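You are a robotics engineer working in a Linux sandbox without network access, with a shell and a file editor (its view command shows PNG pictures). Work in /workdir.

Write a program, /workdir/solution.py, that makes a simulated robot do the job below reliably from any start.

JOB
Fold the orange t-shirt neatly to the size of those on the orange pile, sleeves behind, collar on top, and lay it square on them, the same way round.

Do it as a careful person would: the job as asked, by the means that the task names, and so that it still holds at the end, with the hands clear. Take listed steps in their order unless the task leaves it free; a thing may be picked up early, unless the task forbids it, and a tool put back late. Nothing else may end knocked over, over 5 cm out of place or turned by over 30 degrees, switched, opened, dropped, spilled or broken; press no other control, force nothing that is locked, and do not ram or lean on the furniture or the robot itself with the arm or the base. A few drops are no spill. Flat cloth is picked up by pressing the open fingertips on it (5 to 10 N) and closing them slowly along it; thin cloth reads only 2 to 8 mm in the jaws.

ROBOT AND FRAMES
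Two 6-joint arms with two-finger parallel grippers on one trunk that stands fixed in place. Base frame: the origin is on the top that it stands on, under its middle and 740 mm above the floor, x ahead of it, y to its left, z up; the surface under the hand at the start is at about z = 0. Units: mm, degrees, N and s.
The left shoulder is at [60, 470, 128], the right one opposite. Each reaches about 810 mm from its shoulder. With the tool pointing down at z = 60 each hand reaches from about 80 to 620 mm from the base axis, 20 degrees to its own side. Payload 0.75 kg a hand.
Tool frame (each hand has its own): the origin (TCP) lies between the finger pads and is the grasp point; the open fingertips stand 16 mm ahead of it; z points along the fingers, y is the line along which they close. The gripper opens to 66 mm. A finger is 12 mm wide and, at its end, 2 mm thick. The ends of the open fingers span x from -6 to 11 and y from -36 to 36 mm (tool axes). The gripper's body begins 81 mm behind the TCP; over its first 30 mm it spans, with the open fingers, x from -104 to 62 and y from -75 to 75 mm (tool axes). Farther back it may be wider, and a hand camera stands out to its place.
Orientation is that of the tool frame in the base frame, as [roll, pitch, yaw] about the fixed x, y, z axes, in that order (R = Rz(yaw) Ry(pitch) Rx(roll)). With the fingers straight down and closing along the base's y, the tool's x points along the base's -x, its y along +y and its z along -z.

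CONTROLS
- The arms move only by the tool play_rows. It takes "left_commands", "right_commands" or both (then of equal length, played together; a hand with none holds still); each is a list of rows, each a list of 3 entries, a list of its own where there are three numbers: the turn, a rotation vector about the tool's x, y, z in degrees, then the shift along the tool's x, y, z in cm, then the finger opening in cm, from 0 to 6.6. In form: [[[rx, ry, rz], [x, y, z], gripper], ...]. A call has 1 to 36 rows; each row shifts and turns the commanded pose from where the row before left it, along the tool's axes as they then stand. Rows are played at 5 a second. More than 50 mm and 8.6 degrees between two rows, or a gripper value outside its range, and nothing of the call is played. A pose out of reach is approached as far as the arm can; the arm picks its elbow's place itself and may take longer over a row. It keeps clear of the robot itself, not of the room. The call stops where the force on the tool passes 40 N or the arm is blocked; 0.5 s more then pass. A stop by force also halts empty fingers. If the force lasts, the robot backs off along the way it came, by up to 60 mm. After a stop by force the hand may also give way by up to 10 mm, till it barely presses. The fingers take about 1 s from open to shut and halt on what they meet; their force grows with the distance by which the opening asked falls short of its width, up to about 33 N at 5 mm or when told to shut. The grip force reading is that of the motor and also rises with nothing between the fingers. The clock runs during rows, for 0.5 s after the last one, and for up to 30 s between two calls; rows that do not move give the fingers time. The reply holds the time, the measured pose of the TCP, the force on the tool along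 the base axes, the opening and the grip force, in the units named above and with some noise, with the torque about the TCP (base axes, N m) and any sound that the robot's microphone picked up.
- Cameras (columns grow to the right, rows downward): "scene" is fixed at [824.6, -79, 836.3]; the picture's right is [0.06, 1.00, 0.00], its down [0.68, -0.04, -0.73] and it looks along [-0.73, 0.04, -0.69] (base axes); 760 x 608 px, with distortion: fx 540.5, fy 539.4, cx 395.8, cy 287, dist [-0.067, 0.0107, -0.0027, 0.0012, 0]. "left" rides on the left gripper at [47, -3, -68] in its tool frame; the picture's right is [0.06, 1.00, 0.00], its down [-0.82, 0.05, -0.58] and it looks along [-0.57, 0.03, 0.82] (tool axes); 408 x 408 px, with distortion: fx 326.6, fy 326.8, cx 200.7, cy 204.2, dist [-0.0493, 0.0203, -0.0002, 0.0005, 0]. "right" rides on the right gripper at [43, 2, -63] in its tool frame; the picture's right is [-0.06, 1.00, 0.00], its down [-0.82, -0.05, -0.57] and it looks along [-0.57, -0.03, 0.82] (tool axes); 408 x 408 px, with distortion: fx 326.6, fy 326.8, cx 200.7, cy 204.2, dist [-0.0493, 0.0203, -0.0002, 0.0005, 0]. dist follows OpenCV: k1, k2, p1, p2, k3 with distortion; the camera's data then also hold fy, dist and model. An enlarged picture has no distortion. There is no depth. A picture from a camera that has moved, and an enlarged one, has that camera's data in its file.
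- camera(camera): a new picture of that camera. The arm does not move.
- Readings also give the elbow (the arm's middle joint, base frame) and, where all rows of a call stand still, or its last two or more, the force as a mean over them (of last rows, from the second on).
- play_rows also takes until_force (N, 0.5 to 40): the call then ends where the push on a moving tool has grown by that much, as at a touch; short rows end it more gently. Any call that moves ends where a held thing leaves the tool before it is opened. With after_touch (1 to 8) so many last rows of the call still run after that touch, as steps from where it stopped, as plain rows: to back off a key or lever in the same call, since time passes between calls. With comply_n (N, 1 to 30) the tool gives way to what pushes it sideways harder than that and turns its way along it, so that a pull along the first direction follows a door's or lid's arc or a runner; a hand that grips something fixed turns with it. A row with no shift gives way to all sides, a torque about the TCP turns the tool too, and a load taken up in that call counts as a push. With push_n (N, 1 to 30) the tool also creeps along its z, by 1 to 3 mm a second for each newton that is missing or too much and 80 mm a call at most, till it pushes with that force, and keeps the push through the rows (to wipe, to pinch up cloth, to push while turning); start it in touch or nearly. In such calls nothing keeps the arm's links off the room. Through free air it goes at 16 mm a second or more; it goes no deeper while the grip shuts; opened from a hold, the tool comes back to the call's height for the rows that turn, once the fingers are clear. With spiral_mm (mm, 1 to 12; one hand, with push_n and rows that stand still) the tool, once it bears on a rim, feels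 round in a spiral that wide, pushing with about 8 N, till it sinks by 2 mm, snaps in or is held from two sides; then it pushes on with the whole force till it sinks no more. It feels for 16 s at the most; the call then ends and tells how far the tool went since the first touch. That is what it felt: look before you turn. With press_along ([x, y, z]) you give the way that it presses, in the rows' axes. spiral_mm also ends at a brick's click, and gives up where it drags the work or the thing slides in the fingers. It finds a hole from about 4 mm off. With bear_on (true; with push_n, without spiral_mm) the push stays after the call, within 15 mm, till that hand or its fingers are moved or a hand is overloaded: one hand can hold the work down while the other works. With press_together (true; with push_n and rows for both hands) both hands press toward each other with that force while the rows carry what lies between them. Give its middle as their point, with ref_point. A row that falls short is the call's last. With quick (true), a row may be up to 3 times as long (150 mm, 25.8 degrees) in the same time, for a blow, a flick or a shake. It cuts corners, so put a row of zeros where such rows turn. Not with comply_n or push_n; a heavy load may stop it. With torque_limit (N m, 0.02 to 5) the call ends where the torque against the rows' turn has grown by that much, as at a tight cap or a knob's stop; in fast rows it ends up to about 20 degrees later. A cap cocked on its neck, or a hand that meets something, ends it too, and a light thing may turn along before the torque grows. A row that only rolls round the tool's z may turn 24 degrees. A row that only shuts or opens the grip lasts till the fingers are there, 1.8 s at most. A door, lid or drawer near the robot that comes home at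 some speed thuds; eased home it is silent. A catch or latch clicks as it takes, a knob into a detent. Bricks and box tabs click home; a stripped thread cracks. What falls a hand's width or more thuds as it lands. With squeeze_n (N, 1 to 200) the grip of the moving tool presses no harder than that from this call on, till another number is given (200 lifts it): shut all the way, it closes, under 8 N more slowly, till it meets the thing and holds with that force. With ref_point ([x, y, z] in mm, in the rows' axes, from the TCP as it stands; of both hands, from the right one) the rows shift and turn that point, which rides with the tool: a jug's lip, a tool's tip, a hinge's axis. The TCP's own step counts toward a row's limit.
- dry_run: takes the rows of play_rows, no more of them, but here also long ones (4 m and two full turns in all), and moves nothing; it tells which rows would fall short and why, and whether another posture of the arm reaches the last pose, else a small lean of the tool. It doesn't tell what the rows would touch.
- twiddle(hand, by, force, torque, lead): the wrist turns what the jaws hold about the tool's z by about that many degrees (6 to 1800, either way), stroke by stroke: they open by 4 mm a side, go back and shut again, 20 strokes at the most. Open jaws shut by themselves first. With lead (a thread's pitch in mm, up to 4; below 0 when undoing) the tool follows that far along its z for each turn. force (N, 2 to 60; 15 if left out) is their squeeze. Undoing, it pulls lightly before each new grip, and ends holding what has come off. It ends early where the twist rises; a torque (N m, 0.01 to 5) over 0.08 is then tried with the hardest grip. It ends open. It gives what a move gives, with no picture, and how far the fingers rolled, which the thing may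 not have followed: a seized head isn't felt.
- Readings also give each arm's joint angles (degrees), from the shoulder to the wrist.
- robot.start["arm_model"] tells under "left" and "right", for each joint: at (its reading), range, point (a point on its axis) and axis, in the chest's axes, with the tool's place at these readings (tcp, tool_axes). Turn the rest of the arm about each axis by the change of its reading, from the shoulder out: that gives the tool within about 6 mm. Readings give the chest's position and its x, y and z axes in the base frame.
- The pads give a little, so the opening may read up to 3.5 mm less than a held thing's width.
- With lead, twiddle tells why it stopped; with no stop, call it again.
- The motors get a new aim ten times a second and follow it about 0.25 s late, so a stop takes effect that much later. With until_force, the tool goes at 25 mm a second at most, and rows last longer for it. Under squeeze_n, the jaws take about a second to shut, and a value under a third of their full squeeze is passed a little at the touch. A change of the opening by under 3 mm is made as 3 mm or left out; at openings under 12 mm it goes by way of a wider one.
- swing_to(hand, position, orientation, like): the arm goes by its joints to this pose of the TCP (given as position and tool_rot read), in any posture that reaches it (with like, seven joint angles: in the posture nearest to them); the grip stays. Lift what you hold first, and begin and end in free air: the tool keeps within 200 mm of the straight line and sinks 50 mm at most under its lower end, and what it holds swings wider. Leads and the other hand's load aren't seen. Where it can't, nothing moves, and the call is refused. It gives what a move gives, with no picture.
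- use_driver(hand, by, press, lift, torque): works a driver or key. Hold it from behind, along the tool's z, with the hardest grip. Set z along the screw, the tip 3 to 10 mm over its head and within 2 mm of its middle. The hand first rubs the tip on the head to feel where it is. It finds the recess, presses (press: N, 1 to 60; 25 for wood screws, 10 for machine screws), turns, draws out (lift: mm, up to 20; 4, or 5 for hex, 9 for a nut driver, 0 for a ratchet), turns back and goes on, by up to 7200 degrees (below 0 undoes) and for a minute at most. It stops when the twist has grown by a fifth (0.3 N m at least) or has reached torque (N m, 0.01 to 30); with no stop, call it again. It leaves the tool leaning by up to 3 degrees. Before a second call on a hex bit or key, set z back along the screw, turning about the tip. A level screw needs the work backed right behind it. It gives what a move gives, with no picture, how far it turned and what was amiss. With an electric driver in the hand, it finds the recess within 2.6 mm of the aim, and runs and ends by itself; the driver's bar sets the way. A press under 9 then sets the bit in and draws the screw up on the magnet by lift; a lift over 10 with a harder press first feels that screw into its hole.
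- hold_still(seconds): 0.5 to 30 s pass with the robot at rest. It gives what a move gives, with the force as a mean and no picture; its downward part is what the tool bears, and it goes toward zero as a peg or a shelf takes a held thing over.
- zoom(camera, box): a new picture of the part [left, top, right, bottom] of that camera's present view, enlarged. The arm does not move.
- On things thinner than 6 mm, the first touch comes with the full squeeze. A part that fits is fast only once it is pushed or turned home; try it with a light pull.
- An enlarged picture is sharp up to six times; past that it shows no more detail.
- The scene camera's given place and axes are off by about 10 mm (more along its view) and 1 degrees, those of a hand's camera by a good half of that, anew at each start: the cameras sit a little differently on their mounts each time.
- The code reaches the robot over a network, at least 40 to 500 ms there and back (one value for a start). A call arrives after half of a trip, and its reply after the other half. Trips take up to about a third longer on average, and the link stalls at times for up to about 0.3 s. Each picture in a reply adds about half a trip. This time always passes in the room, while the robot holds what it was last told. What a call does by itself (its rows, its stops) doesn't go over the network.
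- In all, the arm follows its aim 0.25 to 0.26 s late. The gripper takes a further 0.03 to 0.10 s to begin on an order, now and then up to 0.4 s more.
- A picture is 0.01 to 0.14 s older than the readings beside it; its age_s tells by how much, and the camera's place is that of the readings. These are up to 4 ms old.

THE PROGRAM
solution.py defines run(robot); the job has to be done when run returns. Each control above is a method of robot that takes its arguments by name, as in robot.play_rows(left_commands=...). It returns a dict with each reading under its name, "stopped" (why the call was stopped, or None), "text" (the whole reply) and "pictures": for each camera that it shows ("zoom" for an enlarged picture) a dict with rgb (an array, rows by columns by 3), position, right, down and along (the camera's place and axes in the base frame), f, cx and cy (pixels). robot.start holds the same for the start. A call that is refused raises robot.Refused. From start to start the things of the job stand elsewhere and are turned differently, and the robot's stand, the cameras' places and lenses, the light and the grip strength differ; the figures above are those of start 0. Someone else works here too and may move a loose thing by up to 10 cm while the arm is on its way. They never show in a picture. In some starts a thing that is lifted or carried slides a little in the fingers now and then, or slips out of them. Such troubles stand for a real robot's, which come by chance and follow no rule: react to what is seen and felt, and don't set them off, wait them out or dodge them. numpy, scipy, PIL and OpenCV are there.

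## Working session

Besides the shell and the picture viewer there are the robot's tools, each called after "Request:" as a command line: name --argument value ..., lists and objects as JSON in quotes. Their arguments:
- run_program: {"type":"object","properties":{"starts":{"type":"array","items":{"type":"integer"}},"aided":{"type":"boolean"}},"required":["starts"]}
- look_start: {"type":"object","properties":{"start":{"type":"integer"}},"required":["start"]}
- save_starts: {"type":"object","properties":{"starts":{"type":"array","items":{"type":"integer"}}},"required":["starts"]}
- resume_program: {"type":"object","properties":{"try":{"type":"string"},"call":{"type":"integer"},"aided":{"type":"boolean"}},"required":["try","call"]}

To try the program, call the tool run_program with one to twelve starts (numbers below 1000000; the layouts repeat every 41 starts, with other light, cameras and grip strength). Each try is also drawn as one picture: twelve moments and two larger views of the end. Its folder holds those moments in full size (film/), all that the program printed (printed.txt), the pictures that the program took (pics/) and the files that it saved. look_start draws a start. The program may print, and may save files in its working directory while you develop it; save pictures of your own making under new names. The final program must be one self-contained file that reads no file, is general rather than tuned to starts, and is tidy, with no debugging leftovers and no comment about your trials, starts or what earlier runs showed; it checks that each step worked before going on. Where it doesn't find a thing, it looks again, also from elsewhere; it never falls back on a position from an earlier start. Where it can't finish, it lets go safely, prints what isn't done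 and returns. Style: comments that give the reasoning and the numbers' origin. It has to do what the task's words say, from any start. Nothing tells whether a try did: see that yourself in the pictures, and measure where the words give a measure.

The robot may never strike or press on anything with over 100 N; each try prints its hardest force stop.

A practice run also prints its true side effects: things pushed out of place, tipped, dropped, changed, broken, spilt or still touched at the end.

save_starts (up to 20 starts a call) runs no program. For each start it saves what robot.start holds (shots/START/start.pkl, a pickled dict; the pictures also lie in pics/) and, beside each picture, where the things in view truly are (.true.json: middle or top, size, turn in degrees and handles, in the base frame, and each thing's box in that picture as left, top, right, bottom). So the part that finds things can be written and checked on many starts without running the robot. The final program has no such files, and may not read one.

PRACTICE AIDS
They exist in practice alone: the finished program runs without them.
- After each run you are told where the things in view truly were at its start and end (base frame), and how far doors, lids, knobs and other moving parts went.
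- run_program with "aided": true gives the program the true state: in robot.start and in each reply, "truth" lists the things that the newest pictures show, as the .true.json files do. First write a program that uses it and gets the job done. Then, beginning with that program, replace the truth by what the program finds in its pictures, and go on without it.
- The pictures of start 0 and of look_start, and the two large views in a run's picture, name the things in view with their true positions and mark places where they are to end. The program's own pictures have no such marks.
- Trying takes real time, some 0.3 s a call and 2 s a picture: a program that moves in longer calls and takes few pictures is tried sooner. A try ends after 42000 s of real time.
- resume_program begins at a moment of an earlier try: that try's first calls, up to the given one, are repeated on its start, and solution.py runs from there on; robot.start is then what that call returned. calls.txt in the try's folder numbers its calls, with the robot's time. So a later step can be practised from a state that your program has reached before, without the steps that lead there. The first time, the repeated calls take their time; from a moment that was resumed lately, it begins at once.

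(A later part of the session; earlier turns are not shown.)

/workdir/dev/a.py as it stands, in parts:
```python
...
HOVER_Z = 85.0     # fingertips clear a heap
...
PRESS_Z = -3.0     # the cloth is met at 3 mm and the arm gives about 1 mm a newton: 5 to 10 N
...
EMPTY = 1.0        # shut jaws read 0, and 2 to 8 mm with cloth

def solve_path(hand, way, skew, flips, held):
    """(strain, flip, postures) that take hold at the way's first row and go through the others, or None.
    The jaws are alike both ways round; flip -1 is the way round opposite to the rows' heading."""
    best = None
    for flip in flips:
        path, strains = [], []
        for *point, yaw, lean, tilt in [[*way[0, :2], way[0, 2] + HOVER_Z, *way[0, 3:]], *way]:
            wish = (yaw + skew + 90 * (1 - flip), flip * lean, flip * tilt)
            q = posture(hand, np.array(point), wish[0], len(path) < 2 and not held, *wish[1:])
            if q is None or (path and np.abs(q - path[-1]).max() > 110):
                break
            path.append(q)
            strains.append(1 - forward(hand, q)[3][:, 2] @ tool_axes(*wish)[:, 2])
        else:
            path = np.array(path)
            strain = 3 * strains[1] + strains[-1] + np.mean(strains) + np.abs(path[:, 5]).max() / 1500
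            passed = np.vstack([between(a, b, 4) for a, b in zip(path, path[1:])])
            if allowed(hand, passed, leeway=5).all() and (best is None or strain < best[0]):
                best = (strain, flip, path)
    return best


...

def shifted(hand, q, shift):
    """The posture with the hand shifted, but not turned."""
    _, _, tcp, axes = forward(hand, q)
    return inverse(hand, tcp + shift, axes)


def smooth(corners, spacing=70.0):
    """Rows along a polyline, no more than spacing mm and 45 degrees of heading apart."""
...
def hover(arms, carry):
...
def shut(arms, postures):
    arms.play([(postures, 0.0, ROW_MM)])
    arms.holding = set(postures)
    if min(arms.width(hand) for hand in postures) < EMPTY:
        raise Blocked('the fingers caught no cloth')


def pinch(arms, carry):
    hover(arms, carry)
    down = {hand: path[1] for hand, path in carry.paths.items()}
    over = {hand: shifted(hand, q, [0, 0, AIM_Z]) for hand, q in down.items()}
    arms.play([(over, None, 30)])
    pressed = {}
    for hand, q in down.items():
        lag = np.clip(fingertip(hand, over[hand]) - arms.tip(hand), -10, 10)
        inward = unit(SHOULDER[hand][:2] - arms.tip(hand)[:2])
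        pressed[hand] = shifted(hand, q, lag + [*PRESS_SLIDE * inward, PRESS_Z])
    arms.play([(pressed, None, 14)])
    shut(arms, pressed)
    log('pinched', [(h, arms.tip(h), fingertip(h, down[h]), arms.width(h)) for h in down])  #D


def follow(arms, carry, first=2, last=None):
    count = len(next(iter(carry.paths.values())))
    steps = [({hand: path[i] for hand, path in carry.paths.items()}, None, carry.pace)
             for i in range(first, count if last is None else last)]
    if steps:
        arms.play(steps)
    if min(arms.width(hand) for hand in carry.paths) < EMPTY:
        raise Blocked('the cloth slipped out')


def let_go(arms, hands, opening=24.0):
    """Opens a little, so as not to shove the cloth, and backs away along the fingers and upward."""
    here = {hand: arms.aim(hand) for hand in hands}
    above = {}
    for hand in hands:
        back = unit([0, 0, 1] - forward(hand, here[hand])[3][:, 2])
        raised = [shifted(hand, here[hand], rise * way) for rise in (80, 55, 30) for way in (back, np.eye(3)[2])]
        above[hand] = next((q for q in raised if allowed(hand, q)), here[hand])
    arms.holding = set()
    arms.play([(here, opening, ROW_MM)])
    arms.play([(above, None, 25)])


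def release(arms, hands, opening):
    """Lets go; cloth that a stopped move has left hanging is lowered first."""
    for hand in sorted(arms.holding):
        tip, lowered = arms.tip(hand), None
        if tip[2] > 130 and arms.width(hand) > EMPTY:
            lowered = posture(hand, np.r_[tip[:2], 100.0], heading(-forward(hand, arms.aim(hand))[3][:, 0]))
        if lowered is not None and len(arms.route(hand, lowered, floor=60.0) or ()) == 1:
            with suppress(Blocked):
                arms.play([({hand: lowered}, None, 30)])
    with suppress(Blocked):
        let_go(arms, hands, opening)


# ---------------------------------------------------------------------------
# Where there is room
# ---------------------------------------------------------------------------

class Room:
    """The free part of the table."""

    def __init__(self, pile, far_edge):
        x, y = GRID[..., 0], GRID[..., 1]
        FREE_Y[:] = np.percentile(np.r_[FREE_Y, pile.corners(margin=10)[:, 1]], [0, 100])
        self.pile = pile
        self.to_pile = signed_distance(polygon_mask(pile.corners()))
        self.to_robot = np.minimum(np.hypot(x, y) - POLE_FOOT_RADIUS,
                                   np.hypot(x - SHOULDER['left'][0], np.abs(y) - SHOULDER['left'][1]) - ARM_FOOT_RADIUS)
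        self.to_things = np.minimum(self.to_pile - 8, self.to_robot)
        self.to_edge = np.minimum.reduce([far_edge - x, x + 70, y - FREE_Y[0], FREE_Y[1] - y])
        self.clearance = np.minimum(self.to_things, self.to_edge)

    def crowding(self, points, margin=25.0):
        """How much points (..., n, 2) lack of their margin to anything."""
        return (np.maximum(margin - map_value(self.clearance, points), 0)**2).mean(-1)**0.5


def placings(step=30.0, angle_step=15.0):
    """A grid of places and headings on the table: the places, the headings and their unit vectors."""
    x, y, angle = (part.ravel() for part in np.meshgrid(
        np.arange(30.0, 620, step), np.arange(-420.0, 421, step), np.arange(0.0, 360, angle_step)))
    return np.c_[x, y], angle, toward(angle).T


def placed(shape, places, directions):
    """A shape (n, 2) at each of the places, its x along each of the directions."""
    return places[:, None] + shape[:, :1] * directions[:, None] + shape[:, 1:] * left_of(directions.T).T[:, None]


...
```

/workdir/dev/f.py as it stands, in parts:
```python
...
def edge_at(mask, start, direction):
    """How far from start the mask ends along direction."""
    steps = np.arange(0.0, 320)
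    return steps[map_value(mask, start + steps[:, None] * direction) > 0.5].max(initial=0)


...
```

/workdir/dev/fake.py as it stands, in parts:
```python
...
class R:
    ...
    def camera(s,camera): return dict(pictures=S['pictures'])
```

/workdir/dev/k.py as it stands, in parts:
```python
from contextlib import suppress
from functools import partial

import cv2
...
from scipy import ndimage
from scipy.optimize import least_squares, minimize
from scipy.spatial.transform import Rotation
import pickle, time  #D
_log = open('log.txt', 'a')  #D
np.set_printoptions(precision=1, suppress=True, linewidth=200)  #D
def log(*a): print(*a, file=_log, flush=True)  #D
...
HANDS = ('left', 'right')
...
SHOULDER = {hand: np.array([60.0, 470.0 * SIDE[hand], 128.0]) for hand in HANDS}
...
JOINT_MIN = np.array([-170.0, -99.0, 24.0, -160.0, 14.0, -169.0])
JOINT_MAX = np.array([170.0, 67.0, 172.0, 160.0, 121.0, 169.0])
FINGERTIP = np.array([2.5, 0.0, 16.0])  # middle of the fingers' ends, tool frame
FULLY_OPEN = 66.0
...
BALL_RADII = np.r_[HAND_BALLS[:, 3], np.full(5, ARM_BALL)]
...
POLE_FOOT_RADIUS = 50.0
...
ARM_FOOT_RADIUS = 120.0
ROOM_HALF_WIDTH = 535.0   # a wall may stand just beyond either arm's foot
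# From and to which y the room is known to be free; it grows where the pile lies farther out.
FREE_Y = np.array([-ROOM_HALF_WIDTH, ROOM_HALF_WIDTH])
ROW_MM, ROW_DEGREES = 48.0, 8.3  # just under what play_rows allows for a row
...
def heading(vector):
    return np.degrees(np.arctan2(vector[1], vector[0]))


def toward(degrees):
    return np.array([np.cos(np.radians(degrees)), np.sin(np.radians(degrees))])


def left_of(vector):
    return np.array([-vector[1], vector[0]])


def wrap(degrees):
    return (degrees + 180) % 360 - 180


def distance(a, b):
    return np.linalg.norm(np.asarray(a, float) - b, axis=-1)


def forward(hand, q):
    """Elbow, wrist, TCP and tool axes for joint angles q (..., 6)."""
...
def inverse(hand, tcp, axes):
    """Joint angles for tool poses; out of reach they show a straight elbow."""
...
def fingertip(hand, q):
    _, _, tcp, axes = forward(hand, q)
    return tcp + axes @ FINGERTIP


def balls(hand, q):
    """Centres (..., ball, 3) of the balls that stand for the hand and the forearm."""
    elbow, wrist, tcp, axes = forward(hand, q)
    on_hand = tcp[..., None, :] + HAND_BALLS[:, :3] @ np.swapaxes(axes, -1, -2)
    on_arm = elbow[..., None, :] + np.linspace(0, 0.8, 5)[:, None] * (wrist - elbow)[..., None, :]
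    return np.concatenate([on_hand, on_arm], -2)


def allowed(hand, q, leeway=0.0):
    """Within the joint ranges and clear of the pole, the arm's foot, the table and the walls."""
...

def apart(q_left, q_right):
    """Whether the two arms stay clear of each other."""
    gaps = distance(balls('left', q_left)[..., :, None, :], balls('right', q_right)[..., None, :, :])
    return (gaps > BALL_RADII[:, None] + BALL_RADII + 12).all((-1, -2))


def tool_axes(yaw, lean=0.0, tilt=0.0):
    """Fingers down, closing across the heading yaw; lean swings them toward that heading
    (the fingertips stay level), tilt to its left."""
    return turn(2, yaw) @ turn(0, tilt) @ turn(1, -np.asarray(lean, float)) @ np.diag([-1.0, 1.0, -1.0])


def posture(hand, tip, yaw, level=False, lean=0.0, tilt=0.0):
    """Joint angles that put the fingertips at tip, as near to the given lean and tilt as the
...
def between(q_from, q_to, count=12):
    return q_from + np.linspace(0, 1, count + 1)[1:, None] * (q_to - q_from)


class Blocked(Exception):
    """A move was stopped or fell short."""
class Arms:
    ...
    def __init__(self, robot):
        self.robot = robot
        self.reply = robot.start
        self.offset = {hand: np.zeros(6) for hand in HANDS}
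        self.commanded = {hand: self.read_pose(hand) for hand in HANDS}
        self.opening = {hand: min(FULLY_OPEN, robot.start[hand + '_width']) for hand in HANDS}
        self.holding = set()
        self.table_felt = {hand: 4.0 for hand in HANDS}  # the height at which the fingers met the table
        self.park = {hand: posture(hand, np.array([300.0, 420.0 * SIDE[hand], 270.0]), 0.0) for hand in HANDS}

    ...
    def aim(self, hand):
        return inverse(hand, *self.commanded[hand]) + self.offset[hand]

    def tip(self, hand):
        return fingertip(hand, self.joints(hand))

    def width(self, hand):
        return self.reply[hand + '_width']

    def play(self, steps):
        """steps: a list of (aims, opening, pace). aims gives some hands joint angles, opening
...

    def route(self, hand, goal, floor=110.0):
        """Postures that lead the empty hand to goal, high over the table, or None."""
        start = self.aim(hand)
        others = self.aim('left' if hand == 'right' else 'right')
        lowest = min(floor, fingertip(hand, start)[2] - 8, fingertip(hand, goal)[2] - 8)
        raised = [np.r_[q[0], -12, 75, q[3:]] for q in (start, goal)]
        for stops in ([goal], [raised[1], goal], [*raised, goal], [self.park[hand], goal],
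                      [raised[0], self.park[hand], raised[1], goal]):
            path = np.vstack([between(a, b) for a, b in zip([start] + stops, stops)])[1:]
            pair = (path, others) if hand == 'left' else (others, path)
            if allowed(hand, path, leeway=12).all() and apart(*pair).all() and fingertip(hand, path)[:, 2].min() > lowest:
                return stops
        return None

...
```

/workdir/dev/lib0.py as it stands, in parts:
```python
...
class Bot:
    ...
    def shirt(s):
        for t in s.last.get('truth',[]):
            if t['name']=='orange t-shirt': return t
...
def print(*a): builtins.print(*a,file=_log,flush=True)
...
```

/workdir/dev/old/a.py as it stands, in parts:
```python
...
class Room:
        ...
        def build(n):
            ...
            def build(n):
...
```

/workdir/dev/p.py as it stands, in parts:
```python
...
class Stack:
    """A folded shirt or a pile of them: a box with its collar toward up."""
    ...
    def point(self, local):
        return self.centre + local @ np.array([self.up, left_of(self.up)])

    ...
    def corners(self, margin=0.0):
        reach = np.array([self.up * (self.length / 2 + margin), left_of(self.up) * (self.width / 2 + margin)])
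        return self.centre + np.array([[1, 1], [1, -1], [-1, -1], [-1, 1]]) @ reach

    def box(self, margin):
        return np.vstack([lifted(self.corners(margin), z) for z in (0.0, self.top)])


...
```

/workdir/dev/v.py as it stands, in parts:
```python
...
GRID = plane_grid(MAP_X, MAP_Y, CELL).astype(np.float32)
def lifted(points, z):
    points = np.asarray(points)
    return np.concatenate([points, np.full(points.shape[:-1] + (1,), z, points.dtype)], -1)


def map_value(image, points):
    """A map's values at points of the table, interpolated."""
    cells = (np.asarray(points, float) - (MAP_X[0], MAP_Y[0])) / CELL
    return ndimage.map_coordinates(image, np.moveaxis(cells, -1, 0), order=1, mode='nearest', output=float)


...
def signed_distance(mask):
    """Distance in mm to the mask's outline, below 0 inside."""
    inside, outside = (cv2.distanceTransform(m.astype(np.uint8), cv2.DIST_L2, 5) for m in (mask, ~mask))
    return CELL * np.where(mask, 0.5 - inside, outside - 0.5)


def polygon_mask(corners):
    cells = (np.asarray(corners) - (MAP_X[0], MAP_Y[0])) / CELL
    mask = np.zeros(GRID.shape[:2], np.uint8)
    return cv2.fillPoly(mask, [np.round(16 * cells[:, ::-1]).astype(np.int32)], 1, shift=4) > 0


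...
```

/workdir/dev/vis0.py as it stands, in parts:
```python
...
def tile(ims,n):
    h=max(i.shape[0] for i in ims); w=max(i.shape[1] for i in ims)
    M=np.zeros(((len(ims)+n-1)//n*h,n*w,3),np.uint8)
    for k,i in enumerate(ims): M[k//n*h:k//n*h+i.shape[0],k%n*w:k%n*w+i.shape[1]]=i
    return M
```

View /tmp/b.png

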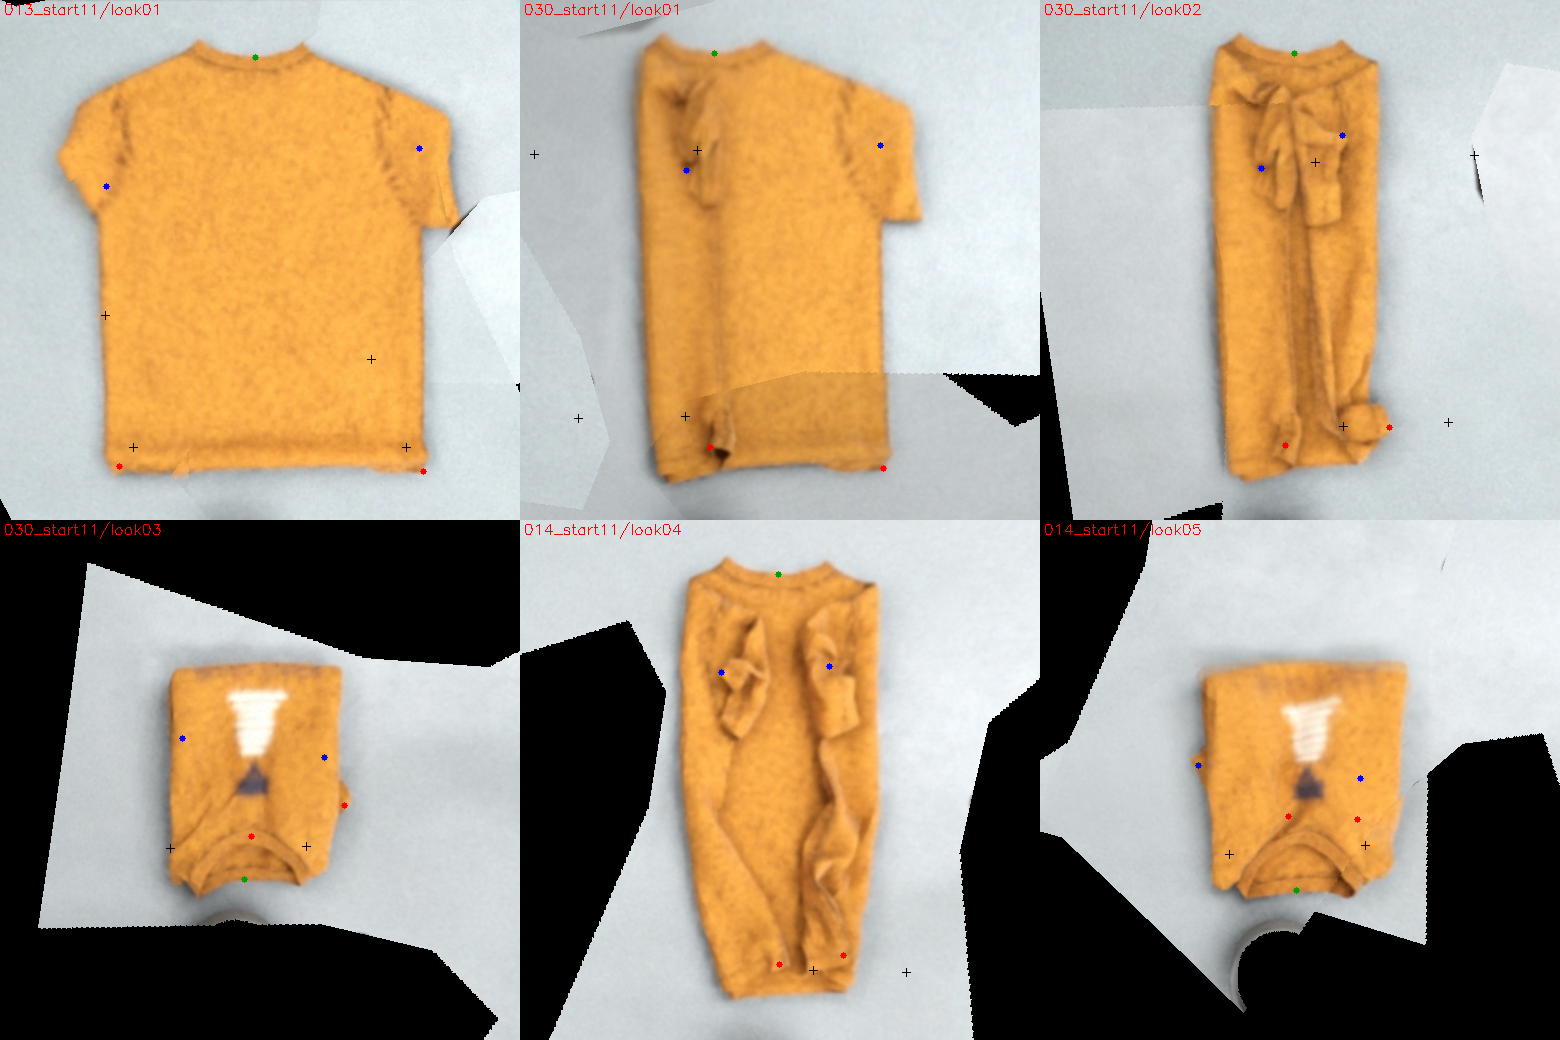

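View /tmp/a.png

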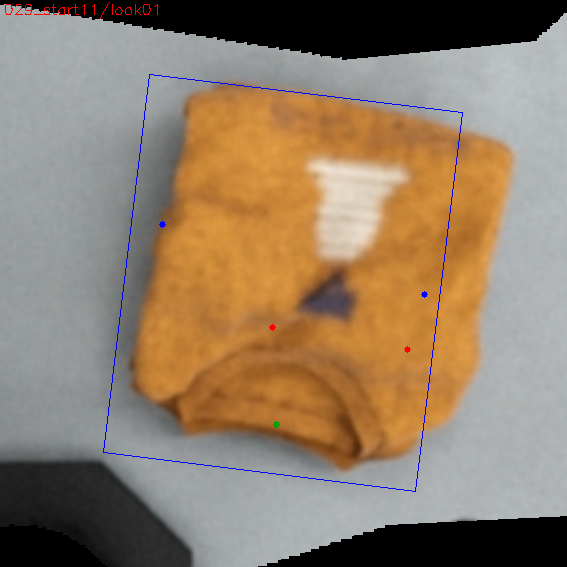

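```bash
cd /workdir/dev; mkdir -p old/v030; cp *.py old/v030/; git -C /workdir status >/dev/null 2>&1 || echo nogit
python - <<'E'
import re
k=open('k.py').read()
k=k.replace("from scipy.optimize import least_squares, minimize\n","from scipy.optimize import least_squares\nfrom scipy.sparse import csr_matrix\nfrom scipy.sparse.csgraph import dijkstra\n")
k=k.replace("from functools import partial\n","from functools import cache, partial\n")
k=k.replace("""# From and to which y the room is known to be free; it grows where the pile lies farther out.
""","""# From and to which y the arms may move; it grows on the pile's side.
""")
k=k.replace("        self.table_felt = {hand: 4.0 for hand in HANDS}  # the height at which the fingers met the table\n","")
k=k.replace("def route(self, hand, goal, floor=110.0):","def route(self, hand, goal, floor=130.0):")
k=k.replace("""def distance(a, b):""","""def directions_of(degrees):
    return np.moveaxis(toward(degrees), 0, -1)


def distance(a, b):""")
k=k.replace("""def apart(q_left""","""def reaches(hand, tips, axes, bend):
    \"\"\"For many poses of the fingertips at once: whether the arm gets there with its elbow bent this much.\"\"\"
    q = inverse(hand, tips - axes @ FINGERTIP, axes)
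    good = ((q >= JOINT_MIN) & (q <= JOINT_MAX)).all(-1) & (q[..., 2] > bend)
    good[good] = allowed(hand, q[good])
    return good


def apart(q_left""")
open('k.py','w').write(k)

p=open('p.py').read()
p=p.replace("""    def box(self, margin):
        return np.vstack([lifted(self.corners(margin), z) for z in (0.0, self.top)])
""","""    def rim(self):
        \"\"\"Points all round it, in its own axes.\"\"\"
        steps = np.array([[a, b] for a in (-1, -0.4, 0.4, 1) for b in (-1, -0.4, 0.4, 1) if 1 in (abs(a), abs(b))])
        return steps * (self.length / 2, self.width / 2)

    def box(self, margin):
        return np.vstack([lifted(self.corners(margin), z) for z in (0.0, self.top)])

    @property
    def pose(self):
        return np.r_[self.centre, heading(self.up)]

    def at(self, pose):
        return Stack(pose[:2], toward(pose[2]), self.width, self.length, self.top)
""")
open('p.py','w').write(p)

a=open('a.py').read()
i=a.index("def solve_path"); j=a.index("def shifted")
a=a[:i]+'''def solve_path(hand, way, skew, flip, level, give, hover_z):
    """(strain, postures) that hover over the way's first row and go through all its rows, or None.
    The jaws are alike both ways round; flip -1 is the way round opposite to the rows' heading."""
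    path, strains = [], []
    for *point, yaw, lean, tilt in [[*way[0, :2], way[0, 2] + hover_z, *way[0, 3:]], *way]:
        wish = (yaw + skew + 90 * (1 - flip), flip * lean, flip * tilt)
        q = posture(hand, np.array(point), wish[0], level or len(path) < 2, *wish[1:])
        if q is None or (path and np.abs(q - path[-1]).max() > 110):
            return None
        strains.append(1 - forward(hand, q)[3][:, 2] @ tool_axes(*wish)[:, 2])
        if path and strains[-1] > 1 - np.cos(np.radians(give)):
            return None
        path.append(q)
    path = np.array(path)
    if not allowed(hand, np.vstack([between(a, b, 4) for a, b in zip(path, path[1:])]), leeway=5).all():
        return None
    return 3 * strains[1] + strains[-1] + np.mean(strains) + np.abs(path[:, 5]).max() / 1500 + abs(skew) / 100, path


class Carry:
    """One grip with one or both hands, and the way that the fingertips go from there."""

    def __init__(self, ways, opening=44.0, pace=ROW_MM, skews=(0, 25, -25), level=False, give=180.0, hover_z=HOVER_Z):
        """ways: for each hand rows of x, y, z, the heading of the ridge in its jaws, lean and tilt.
        skews: by how much the ridge may be turned where the arm could not reach otherwise.
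        level: the tilt is kept all the way. give: by how many degrees the fingers may point otherwise."""
        self.ways = {hand: np.pad(way, ((0, 0), (0, 6 - way.shape[1]))) for hand, way in ways.items()}
        self.opening, self.pace = opening, pace
        self.footprint = None  # points round where the cloth will lie
        self.paths, self.strain = {}, 0.0
        for hand, way in self.ways.items():
            best = (np.inf, None)
            for skew in skews:
                if best[0] > 0.6:
                    solved = [solve_path(hand, way, skew, flip, level, give, hover_z) for flip in (1, -1)]
                    best = min([best, *filter(None, solved)], key=lambda entry: entry[0])
            self.strain += best[0]
            self.paths[hand] = best[1]
            if not self.possible:
                return
        if len(ways) == 2 and not apart(self.paths['left'], self.paths['right']).all():
            self.strain = np.inf

    @property
    def possible(self):
        return np.isfinite(self.strain)

    def postures(self, number):
        """Number 0 hovers, number 1 is at the first row."""
        return {hand: path[number] for hand, path in self.paths.items()}

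    def __len__(self):
        return 1 + len(next(iter(self.ways.values())))


def easiest(carries):
    return min((carry for carry in carries if carry and carry.possible), key=lambda carry: carry.strain, default=None)


def first_possible(costs, build, traits, tries=30):
    """The cheapest candidate that the arms can carry out. Those whose traits are less than 1
    from a failed one's would likely fail too, and so move down the list."""
    ranks = costs.copy()
    for _ in range(tries):
        number = np.argmin(ranks)
        if np.isinf(ranks[number]):
            break
        carry = build(number)
        if carry.possible:
            carry.strain += costs[number] / 30
            return carry
        ranks[distance(traits, traits[number]) < 1] += 8
        ranks[number] = np.inf
    return None


def pinch_strain(hand, points, yaws):
    """For many points at once: by how much the hand must lean to pinch there; inf where it cannot."""
    leans = np.arange(-45.0, 46, 15)
    strain = np.full(len(points), np.inf)
    for flip in (0, 180):
        axes = tool_axes(np.asarray(yaws, float)[..., None] + flip, leans)
        good = reaches(hand, lifted(points, 0.0)[:, None], axes, 36)
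        strain = np.minimum(strain, np.where(good, 3 - 3 * np.cos(np.radians(leans)), np.inf).min(1))
    return strain


'''+a[j:]
a=a.replace("down = {hand: path[1] for hand, path in carry.paths.items()}","down = carry.postures(1)")
i=a.index("def follow"); j=a.index("def release")
a=a[:i]+'''def follow(arms, carry, first=2, last=None):
    arms.play([(carry.postures(number), None, carry.pace) for number in range(first, last or len(carry))])
    if min(arms.width(hand) for hand in carry.paths) < EMPTY:
        raise Blocked('the cloth slipped out')


def feel_table(arms, postures):
    """Sets the fingertips down where they should just meet the table, and tells how much higher they do."""
    over = {hand: shifted(hand, q, [0, 0, 22]) for hand, q in postures.items()}
    arms.play([(over, None, 30)])
    lags = {hand: np.clip(fingertip(hand, q) - arms.tip(hand), -10, 10) for hand, q in over.items()}
    arms.play([({hand: shifted(hand, q, lags[hand] + [0, 0, PRESS_Z]) for hand, q in postures.items()}, None, 10)])
    felt = {hand: (arms.tip(hand) - fingertip(hand, q))[2] for hand, q in postures.items()}
    log('  felt', felt)  #D
    return felt


def glide(arms, stretches, rises, pace):
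    """Follows lists of postures, each hand higher by its rise. After each list the soft joints'
    lag is read and made up for. Returns the last aims."""
    lags = {hand: np.array([0, 0, 2.0]) for hand in rises}
    for stretch in stretches:
        aims = [{hand: shifted(hand, q, lags[hand] + [0, 0, rises[hand]]) for hand, q in postures.items()}
                for postures in stretch]
        arms.play([(postures, None, pace) for postures in aims])
        for hand, q in stretch[-1].items():
            short = fingertip(hand, q) + [0, 0, rises[hand]] - arms.tip(hand)
            lags[hand] += np.array([0.5, 0.5, 0.8]) * np.clip(short, -8, 8)
    return aims[-1]


def let_go(arms, hands, opening, outs=None):
    """Opens a little, so as not to shove the cloth, draws the fingers out of it and rises.
    outs: each hand's way out; along its fingers if not given."""
    here = {hand: arms.aim(hand) for hand in hands}
    free, above = {}, {}
    for hand, q in here.items():
        out = outs[hand] if outs else np.array([0, 0, 4]) - 26 * forward(hand, q)[3][:, 2]
        free[hand] = next((p for p in (shifted(hand, q, part * out) for part in (1, 0.6)) if allowed(hand, p, 10)), q)
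        raised = (shifted(hand, free[hand], [0, 0, rise]) for rise in (65, 45, 25))
        above[hand] = next((p for p in raised if allowed(hand, p, 10)), free[hand])
    arms.holding = set()
    arms.play([(here, opening, ROW_MM)])
    arms.play([(free, None, 18), (above, None, 30)])


'''+a[j:]
i=a.index("class Room"); j=a.index("def placings")
a=a[:i]+'''TO_ROBOT = np.minimum(distance(GRID, 0) - POLE_FOOT_RADIUS,
                      np.min([distance(GRID, SHOULDER[hand][:2]) for hand in HANDS], 0) - ARM_FOOT_RADIUS)


class Room:
    """The free part of the table, which reaches at least to far_edge in x and between ends in y."""

    def __init__(self, pile, far_edge, ends):
        x, y = GRID[..., 0], GRID[..., 1]
        self.far_edge = far_edge
        self.to_edge = np.minimum.reduce([far_edge - x, x + 70, y - ends[0], ends[1] - y])
        self.to_things = np.minimum(signed_distance(polygon_mask(pile.corners())) - 8, TO_ROBOT)
        self.clearance = np.minimum(self.to_things, self.to_edge)

    def crowding(self, points, margin=25.0):
        """How much points (..., n, 2) lack of their margin to anything."""
        return (np.maximum(margin - map_value(self.clearance, points), 0)**2).mean(-1)**0.5


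'''+a[j:]
a=a.replace("""    return np.c_[x, y], angle, toward(angle).T
""","""    return np.c_[x, y], angle, directions_of(angle)
""")
a=a.replace("""    return places[:, None] + shape[:, :1] * directions[:, None] + shape[:, 1:] * left_of(directions.T).T[:, None]
""","""    lefts = directions[..., ::-1] * (-1, 1)
    return places[..., None, :] + shape[..., :1] * directions[..., None, :] + shape[..., 1:] * lefts[..., None, :]
""")
open('a.py','w').write(a)
E
cat > w.py <<'E'


# ---------------------------------------------------------------------------
# Onto the pile
# ---------------------------------------------------------------------------
# Hung from one hand a folded shirt falls apart, and dragged it shoves the pile's top shirt off.
# So each hand slides a finger under one side, near the fold, and holds all layers there.

SCOOP_TILT, SCOOP_OPENING = -55.0, 60.0  # any flatter, and the finger rail would meet the table
SCOOP_RUN, SCOOP_DEPTH = 24.0, 26.0      # the lower finger glides from this far outside to this far under
# From the lower fingertip to the middle between both, forward and up.
SCOOP_AHEAD, SCOOP_RISE = (SCOOP_OPENING / 2 + 1) * toward(-SCOOP_TILT)
FROM_FOLD = 62.0   # near enough to the fold for the hem to hang, far enough to hold the sleeves
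TAUT = 5.0         # each hand draws this far outward, or the shirt sags between them
RELEASE_Z = 31.0   # over the pile; the lower finger drops as the jaws open and must not drag it
# The collar meets the pile first; from there the hands swing down to the fold's end. Rows of how
# far from the collar's edge and how high they are, as parts of the length that hangs.
LAY_ARC = np.array([[0.1, 1.1], [0.15, 0.92], [0.45, 0.75], [0.72, 0.52], [0.9, 0.28], [1.0, 0.0]])


def arc_over(pile, stack):
    """The grips' middle while the stack is laid on the pile: along the pile from its centre, and z."""
    hang = stack.length - FROM_FOLD
    return np.c_[stack.length / 2 - hang * LAY_ARC[:, 0], pile.top + np.maximum(hang * LAY_ARC[:, 1] + 12, RELEASE_Z)]


def scoop_hand(stack, side):
    return 'left' if side * stack.up[0] > 0 else 'right'


def plan_transfer(stack, mask, pile):
    """The Carry that takes the folded shirt from the table onto the pile, or None."""
    spine = stack.point(np.array([FROM_FOLD - stack.length / 2, 0.0]))
    first = heading(stack.up)
    last = first + wrap(heading(pile.up) - first)
    arc = [[*(pile.centre + along * pile.up), z, last] for along, z in arc_over(pile, stack)]
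    poses = np.vstack([[*spine, 70, first], [*(spine + 20 * stack.up), 140, first],
                       smooth([[*(spine + 40 * stack.up), arc[0][2], first], arc[0]], 80), arc[1:]])
    ways = {}
    for side in (1, -1):
        out = side * left_of(stack.up)
        reach = edge_at(mask, spine, out) - SCOOP_AHEAD
        rows = [[*(spine + (reach + step) * out), SCOOP_RISE, first] for step in (SCOOP_RUN, -SCOOP_DEPTH)]
        rows += [[*((x, y) + side * (reach - SCOOP_DEPTH + TAUT * (z > 70)) * toward(angle + 90)), z, angle]
                 for x, y, z, angle in poses]
        ways[scoop_hand(stack, side)] = np.c_[np.array(rows) + [0, 0, 0, 90 * side - 90],
                                              np.tile([0, SCOOP_TILT], (len(rows), 1))]
    carry = Carry(ways, SCOOP_OPENING, 22.0, (0,), give=21.0)
    in_the_way = carry.possible and any(touches(hand, path[:5], pile) for hand, path in carry.paths.items())
    return carry if carry.possible and not in_the_way else None


def touches(hand, q, box):
    """Whether the hand comes within 5 mm of a box that stands on the table."""
    centres = balls(hand, q)
    beyond = np.concatenate([np.abs(box.local(centres[..., :2])) - (box.length / 2, box.width / 2),
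                             centres[..., 2:] - box.top], -1)
    return (distance(np.maximum(beyond, 0), 0) < BALL_RADII + 5).any()


def transfer_costs(stack, pile, poses):
    """For many poses of the pile at once: how awkward the transfer would be; inf where it looks impossible."""
    costs = np.abs(wrap(poses[:, 2] - heading(stack.up))) / 60
    arc = arc_over(pile, stack)[[0, 3, -1]]
    grip = stack.width / 2 - SCOOP_DEPTH - SCOOP_AHEAD + TAUT
    directions = directions_of(poses[:, 2])
    hanging = placed(np.array([[arc[0, 0], y] for y in (-90, 0, 90)]), poses[:, :2], directions)
    good = (map_value(TO_ROBOT, hanging) > 35).all(1)
    for side in (1, -1):
        tips = lifted(placed(np.c_[arc[:, 0], np.full(3, side * grip)], poses[:, :2], directions), 0.0)
        tips[..., 2] = arc[:, 1]
        good &= np.any([reaches(scoop_hand(stack, side), tips,
                                tool_axes(poses[:, 2:] + 90 * (side - flip), 0.0, flip * SCOOP_TILT), 42).all(1)
                        for flip in (1, -1)], 0)
        # The hand lies low beside the stack while it scoops, with its motor to one side.
        for x in (-85, 0, 85):
            for y in (40, 130):
                spot = stack.point(np.array([FROM_FOLD - stack.length / 2 + x * y / 130, side * (stack.width / 2 + y)])) - poses[:, :2]
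                local = np.c_[(spot * directions).sum(1), (spot * directions[:, ::-1] * (-1, 1)).sum(1)]
                good &= (np.abs(local) > (pile.length / 2 + 20, pile.width / 2 + 20)).any(1)
    return np.where(good, costs, np.inf)


def scoop(arms, carry):
    hover(arms, carry)
    felt = feel_table(arms, carry.postures(1))
    # A tilted finger jams if it presses while it slides, so it keeps 2 mm above the table.
    steps = [[{hand: shifted(hand, path[1], part * (carry.ways[hand][1] - carry.ways[hand][0])[:3])
               for hand, path in carry.paths.items()}] for part in np.linspace(0, 1, 6)]
    shut(arms, glide(arms, steps, {hand: height + 2 for hand, height in felt.items()}, 8))
    return felt


def transfer(arms, carry):
    felt = scoop(arms, carry)
    log('  scooped', {h: (arms.tip(h), arms.width(h)) for h in HANDS})  #D
    follow(arms, carry, 3, len(carry) - 5)
    arms.robot.camera(camera='scene')  #D
    glide(arms, [[carry.postures(number) for number in numbers] for numbers in ((-5,), (-4, -3), (-2,), (-1,))], felt, carry.pace)
    if min(arms.width(hand) for hand in HANDS) < EMPTY:
        raise Blocked('the cloth slipped out')
    arms.robot.camera(camera='scene')  #D
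    let_go(arms, HANDS, 30.0, {hand: np.r_[55 * toward(way[-1, 3] + 90), 16] for hand, way in carry.ways.items()})
E
cat > u.py <<'E'


# ---------------------------------------------------------------------------
# Sliding the pile
# ---------------------------------------------------------------------------
# The pile may lie where the shirt has to be spread, or where only one arm reaches. So it is slid
# aside, or within reach of both, and back to its place in the end. Pushed by two open fingertips
# it moves like a car: straight on or in a wide bend, but hardly sideways.

PUSH_Z = 8.0         # the fingertips meet the lowest shirt, and the upper ones ride along
PUSH_RUN = 32.0      # they come down this far behind it
PUSH_LEAN = 30.0     # the hand stays clear of what lies on top
PUSH_SLANT = 7.0     # degrees; at more than about 10 the fingertips slip along the cloth
SPIN_RADIUS = 105.0  # how far from its middle the pile bears on the table, on average
LONGEST_PUSH = 400.0
REACH_CELL = np.array([20.0, 20.0, 15.0])
REACH_FROM = np.array([-200.0, -800.0, 0.0])


def arc_poses(start, end, parts):
    """Poses (x, y, heading) on the circular arcs between poses (..., 3), at these parts of the way."""
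    swing, chord = wrap(end[..., 2:] - start[..., 2:]), (end - start)[..., :2]
    lengths = distance(chord, 0)[..., None] * parts * np.sinc(swing * parts / 360) / np.sinc(swing / 360)
    courses = heading(np.moveaxis(chord, -1, 0))[..., None] + swing * (parts - 1) / 2
    return np.concatenate([start[..., None, :2] + lengths[..., None] * directions_of(courses),
                           (start[..., 2:] + swing * parts)[..., None]], -1)


def push_contacts(pile, start, end):
    """For pushes between poses (n, 3): the heading of the push in the pile's axes, where the fingers
    touch (from its middle, along and across that heading), and the cost; inf where it would not follow."""
    swing, chord = wrap(end[:, 2] - start[:, 2]), (end - start)[:, :2]
    length = np.maximum(distance(chord, 0), 1)
    course = heading(chord.T) - swing / 2 - start[:, 2]
    slant = wrap(4 * course) / 4
    face = np.round(course - slant)
    depth, breadth = np.where(face % 180 == 0, [[pile.length], [pile.width]], [[pile.width], [pile.length]]) / 2
    # To turn the pile, the force has to pass its middle on the outside of the bend.
    aside = -SPIN_RADIUS**2 * 2 * np.sin(np.radians(swing / 2)) / length - depth * np.tan(np.radians(slant))
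    good = (np.abs(slant) < PUSH_SLANT) & (np.abs(aside) < breadth - FULLY_OPEN / 2 - 12) & (length < LONGEST_PUSH)
    costs = 1 + length / 400 + 0.3 * (slant / PUSH_SLANT)**2 + 0.3 * (aside / 60)**2
    return face, np.c_[-depth, aside], np.where(good & (np.abs(swing) < 100) & (length > 8), costs, np.inf)


def finger_poses(pile, start, end, count):
    """The fingertips' x, y and heading along pushes between poses (n, 3), with the run-up first."""
    face, contacts, _ = push_contacts(pile, start, end)
    poses = arc_poses(start, end, np.r_[0, np.linspace(0, 1, count)])
    poses[..., 2] += face[:, None]
    contacts = np.repeat(contacts[:, None, None], count + 1, 1)
    contacts[:, 0, 0, 0] -= PUSH_RUN
    poses[..., :2] = placed(contacts, poses[..., :2], directions_of(poses[..., 2]))[..., 0, :]
    return poses


@cache
def push_reach(hand):
    """Whether the hand can push, on a grid of x, y and heading."""
    poses = REACH_FROM + REACH_CELL * np.moveaxis(np.indices((48, 81, 24)), 0, -1)
    axes = [tool_axes(poses[0, 0, :, 2] + 90 * (1 - flip), flip * lean) for flip in (1, -1) for lean in (PUSH_LEAN, 15.0)]
    return np.any([reaches(hand, lifted(poses[..., :2], PUSH_Z), each, 36) for each in axes], 0)


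def push_carry(pile, start, end, in_the_way):
    count = int(max(distance(start[:2], end[:2]) / 40, abs(wrap(end[2] - start[2])) / 10)) + 2
    poses = finger_poses(pile, start[None], end[None], count)[0]
    poses = np.vstack([poses, poses[-1] - [*20 * toward(poses[-1, 2]), 0]])
    way = np.c_[lifted(poses[:, :2], 0.0), poses[:, 2], np.full(len(poses), PUSH_LEAN)]
    carries = [Carry({hand: way}, FULLY_OPEN, 20.0, (0,), level=True, give=16.0, hover_z=125.0) for hand in HANDS]
    return easiest(carry for carry, hand in zip(carries, HANDS)
                   if carry.possible and not (in_the_way and touches(hand, carry.paths[hand], in_the_way)))


def plan_push(room, pile, home, shirt, goal_costs, confirm=None):
    """The first of the pushes that bring the pile to a goal, and the pose after it; or None.
    shirt: a box to keep clear of, if any. goal_costs rates poses; confirm may still reject one."""
    clearance = np.minimum(TO_ROBOT, room.to_edge + 10) - 15
    free = np.minimum(TO_ROBOT - 30, room.to_edge + 30)
    if shirt:
        to_shirt = signed_distance(polygon_mask(shirt.corners()))
        clearance, free = np.minimum(clearance, to_shirt - 22), np.minimum(free, to_shirt - 25)

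    def margins(poses):
        return map_value(clearance, placed(pile.rim(), poses[..., :2], directions_of(poses[..., 2]))).min(-1)

    # A road map of random poses, denser round here and round home. Where the pile has less than
    # the margins now or at home, that much will do nearby.
    random = np.random.default_rng(0)
    poses = np.vstack([pile.pose, home.pose, random.uniform((60, -480, 0), (room.far_edge - 90, 480, 360), (2600, 3)),
                       *(centre + random.normal(size=(count, 3)) * spread for centre, count, spread in (
                           (home.pose, 150, (9, 9, 4)), (home.pose, 300, (60, 60, 18)), (pile.pose, 400, (110, 110, 35))))])
    ends, lacking = poses[:2, :2], np.minimum(margins(poses[:2]) - 6, 0)

    def fits(poses):
        nearness = np.clip(1.3 - distance(poses[..., None, :2], ends) / 150, 0, 1)
        return margins(poses) >= (nearness * lacking).min(-1)

    poses = poses[fits(poses)]
    first, second = np.nonzero(distance(poses[:, None, :2], poses[:, :2]) < LONGEST_PUSH)
    costs = push_contacts(pile, poses[first], poses[second])[2]
    first, second, costs = (column[np.isfinite(costs)] for column in (first, second, costs))
    fingers = finger_poses(pile, poses[first], poses[second], 5)
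    x, y, angle = np.moveaxis(np.round((fingers - REACH_FROM) / REACH_CELL).astype(int), -1, 0)
    good = np.any([push_reach(hand)[x.clip(0, 47), y.clip(0, 80), angle % 24].all(1) for hand in HANDS], 0)
    good[good] = (map_value(free, fingers[good, :, :2]) > 0).all(1)
    good[good] = fits(arc_poses(poses[first[good]], poses[second[good]], np.linspace(0.1, 0.9, 5))).all(1)
    first, second, costs = first[good], second[good], costs[good]
    goals, carries = goal_costs(poses), {}
    goals[0] = np.inf
    for _ in range(60):
        spent, before = dijkstra(csr_matrix((costs, (first, second)), (len(poses),) * 2), indices=0, return_predecessors=True)
        route = [np.argmin(spent + goals)]
        if np.isinf((spent + goals)[route[0]]):
            break
        if confirm and not confirm(pile.at(poses[route[0]])):
            goals[route[0]] = np.inf
            continue
        while route[0]:
            route.insert(0, before[route[0]])
        for a, b in zip(route, route[1:]):
            if (a, b) not in carries:
                carries[a, b] = push_carry(pile, poses[a], poses[b], shirt)
            if carries[a, b] is None:
                costs[(first == a) & (second == b)] = np.inf
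                break
        else:
            log('  route', poses[route].round().tolist())  #D
            return carries[0, route[1]], poses[route[1]]
    return None


def despite_errors(costs_of, poses):
    """The worst of the costs round each pose, since a push may miss by a few centimetres."""
    misses = np.array([[22, 0, 0], [0, 22, 0], [0, 0, 7]])
    return np.max([costs_of(poses + sign * miss) for miss in misses for sign in (1, -1)], 0)


def push(arms, carry):
    (hand, path), = carry.paths.items()
    hover(arms, carry)
    felt = feel_table(arms, carry.postures(1))
    numbers = [[1]] + [list(range(first, min(first + 3, len(path) - 2))) for first in range(2, len(path) - 2, 3)] + [[-2]]
    glide(arms, [[carry.postures(number) for number in stretch] for stretch in numbers], {hand: felt[hand] + PUSH_Z}, carry.pace)
    arms.play([({hand: shifted(hand, path[-1], [0, 0, z])}, None, 30) for z in (felt[hand] + PUSH_Z + 8, 110)])
E
grep -n "'name'" -r ../shots/0/*.true.json | head -2; ls ../shots/0 ../shots/0/pics; python -c "
import json,glob
print(open(glob.glob('/workdir/shots/0/**/*scene.true.json',recursive=True)[0]).read()[:1500])"
```

```text
nogit
../shots/0:
pics
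start.pkl

../shots/0/pics:
000_left.json
000_left.png
000_left.true.json
000_right.json
000_right.png
000_right.true.json
000_scene.json
000_scene.png
000_scene.true.json
{"time_s": 0.0, "things": [{"name": "orange t-shirt", "centre": [172.0, 59.0, 28.0], "corners": [[285.0, 2.0, 7.0], [184.0, 158.0, 38.0], [87.0, 143.0, 13.0], [149.0, -51.0, 11.0]], "top_z": 73.0, "own_corners": [[111.0, 81.0, 2.0], [133.0, -8.0, 2.0], [161.0, -37.0, 1.0], [134.0, 144.0, 1.0]], "lies_open": 0.2, "neck": [270.0, 31.0, 2.0], "box": [390, 320, 500, 418]}, {"name": "folded orange t-shirt", "centre": [106.0, -209.0, 31.0], "size": [189.0, 229.0, 21.0], "yaw": -59.0, "tilt": 0, "foot_top_z": [21.0, 42.0], "box": [249, 295, 370, 395]}, {"name": "folded orange t-shirt", "centre": [108.0, -220.0, 10.0], "size": [189.0, 229.0, 21.0], "yaw": -62.0, "tilt": 0, "foot_top_z": [-2.0, 22.0], "box": [249, 332, 365, 402]}]}grep: ../shots/0/*.true.json: No such file or directory
```

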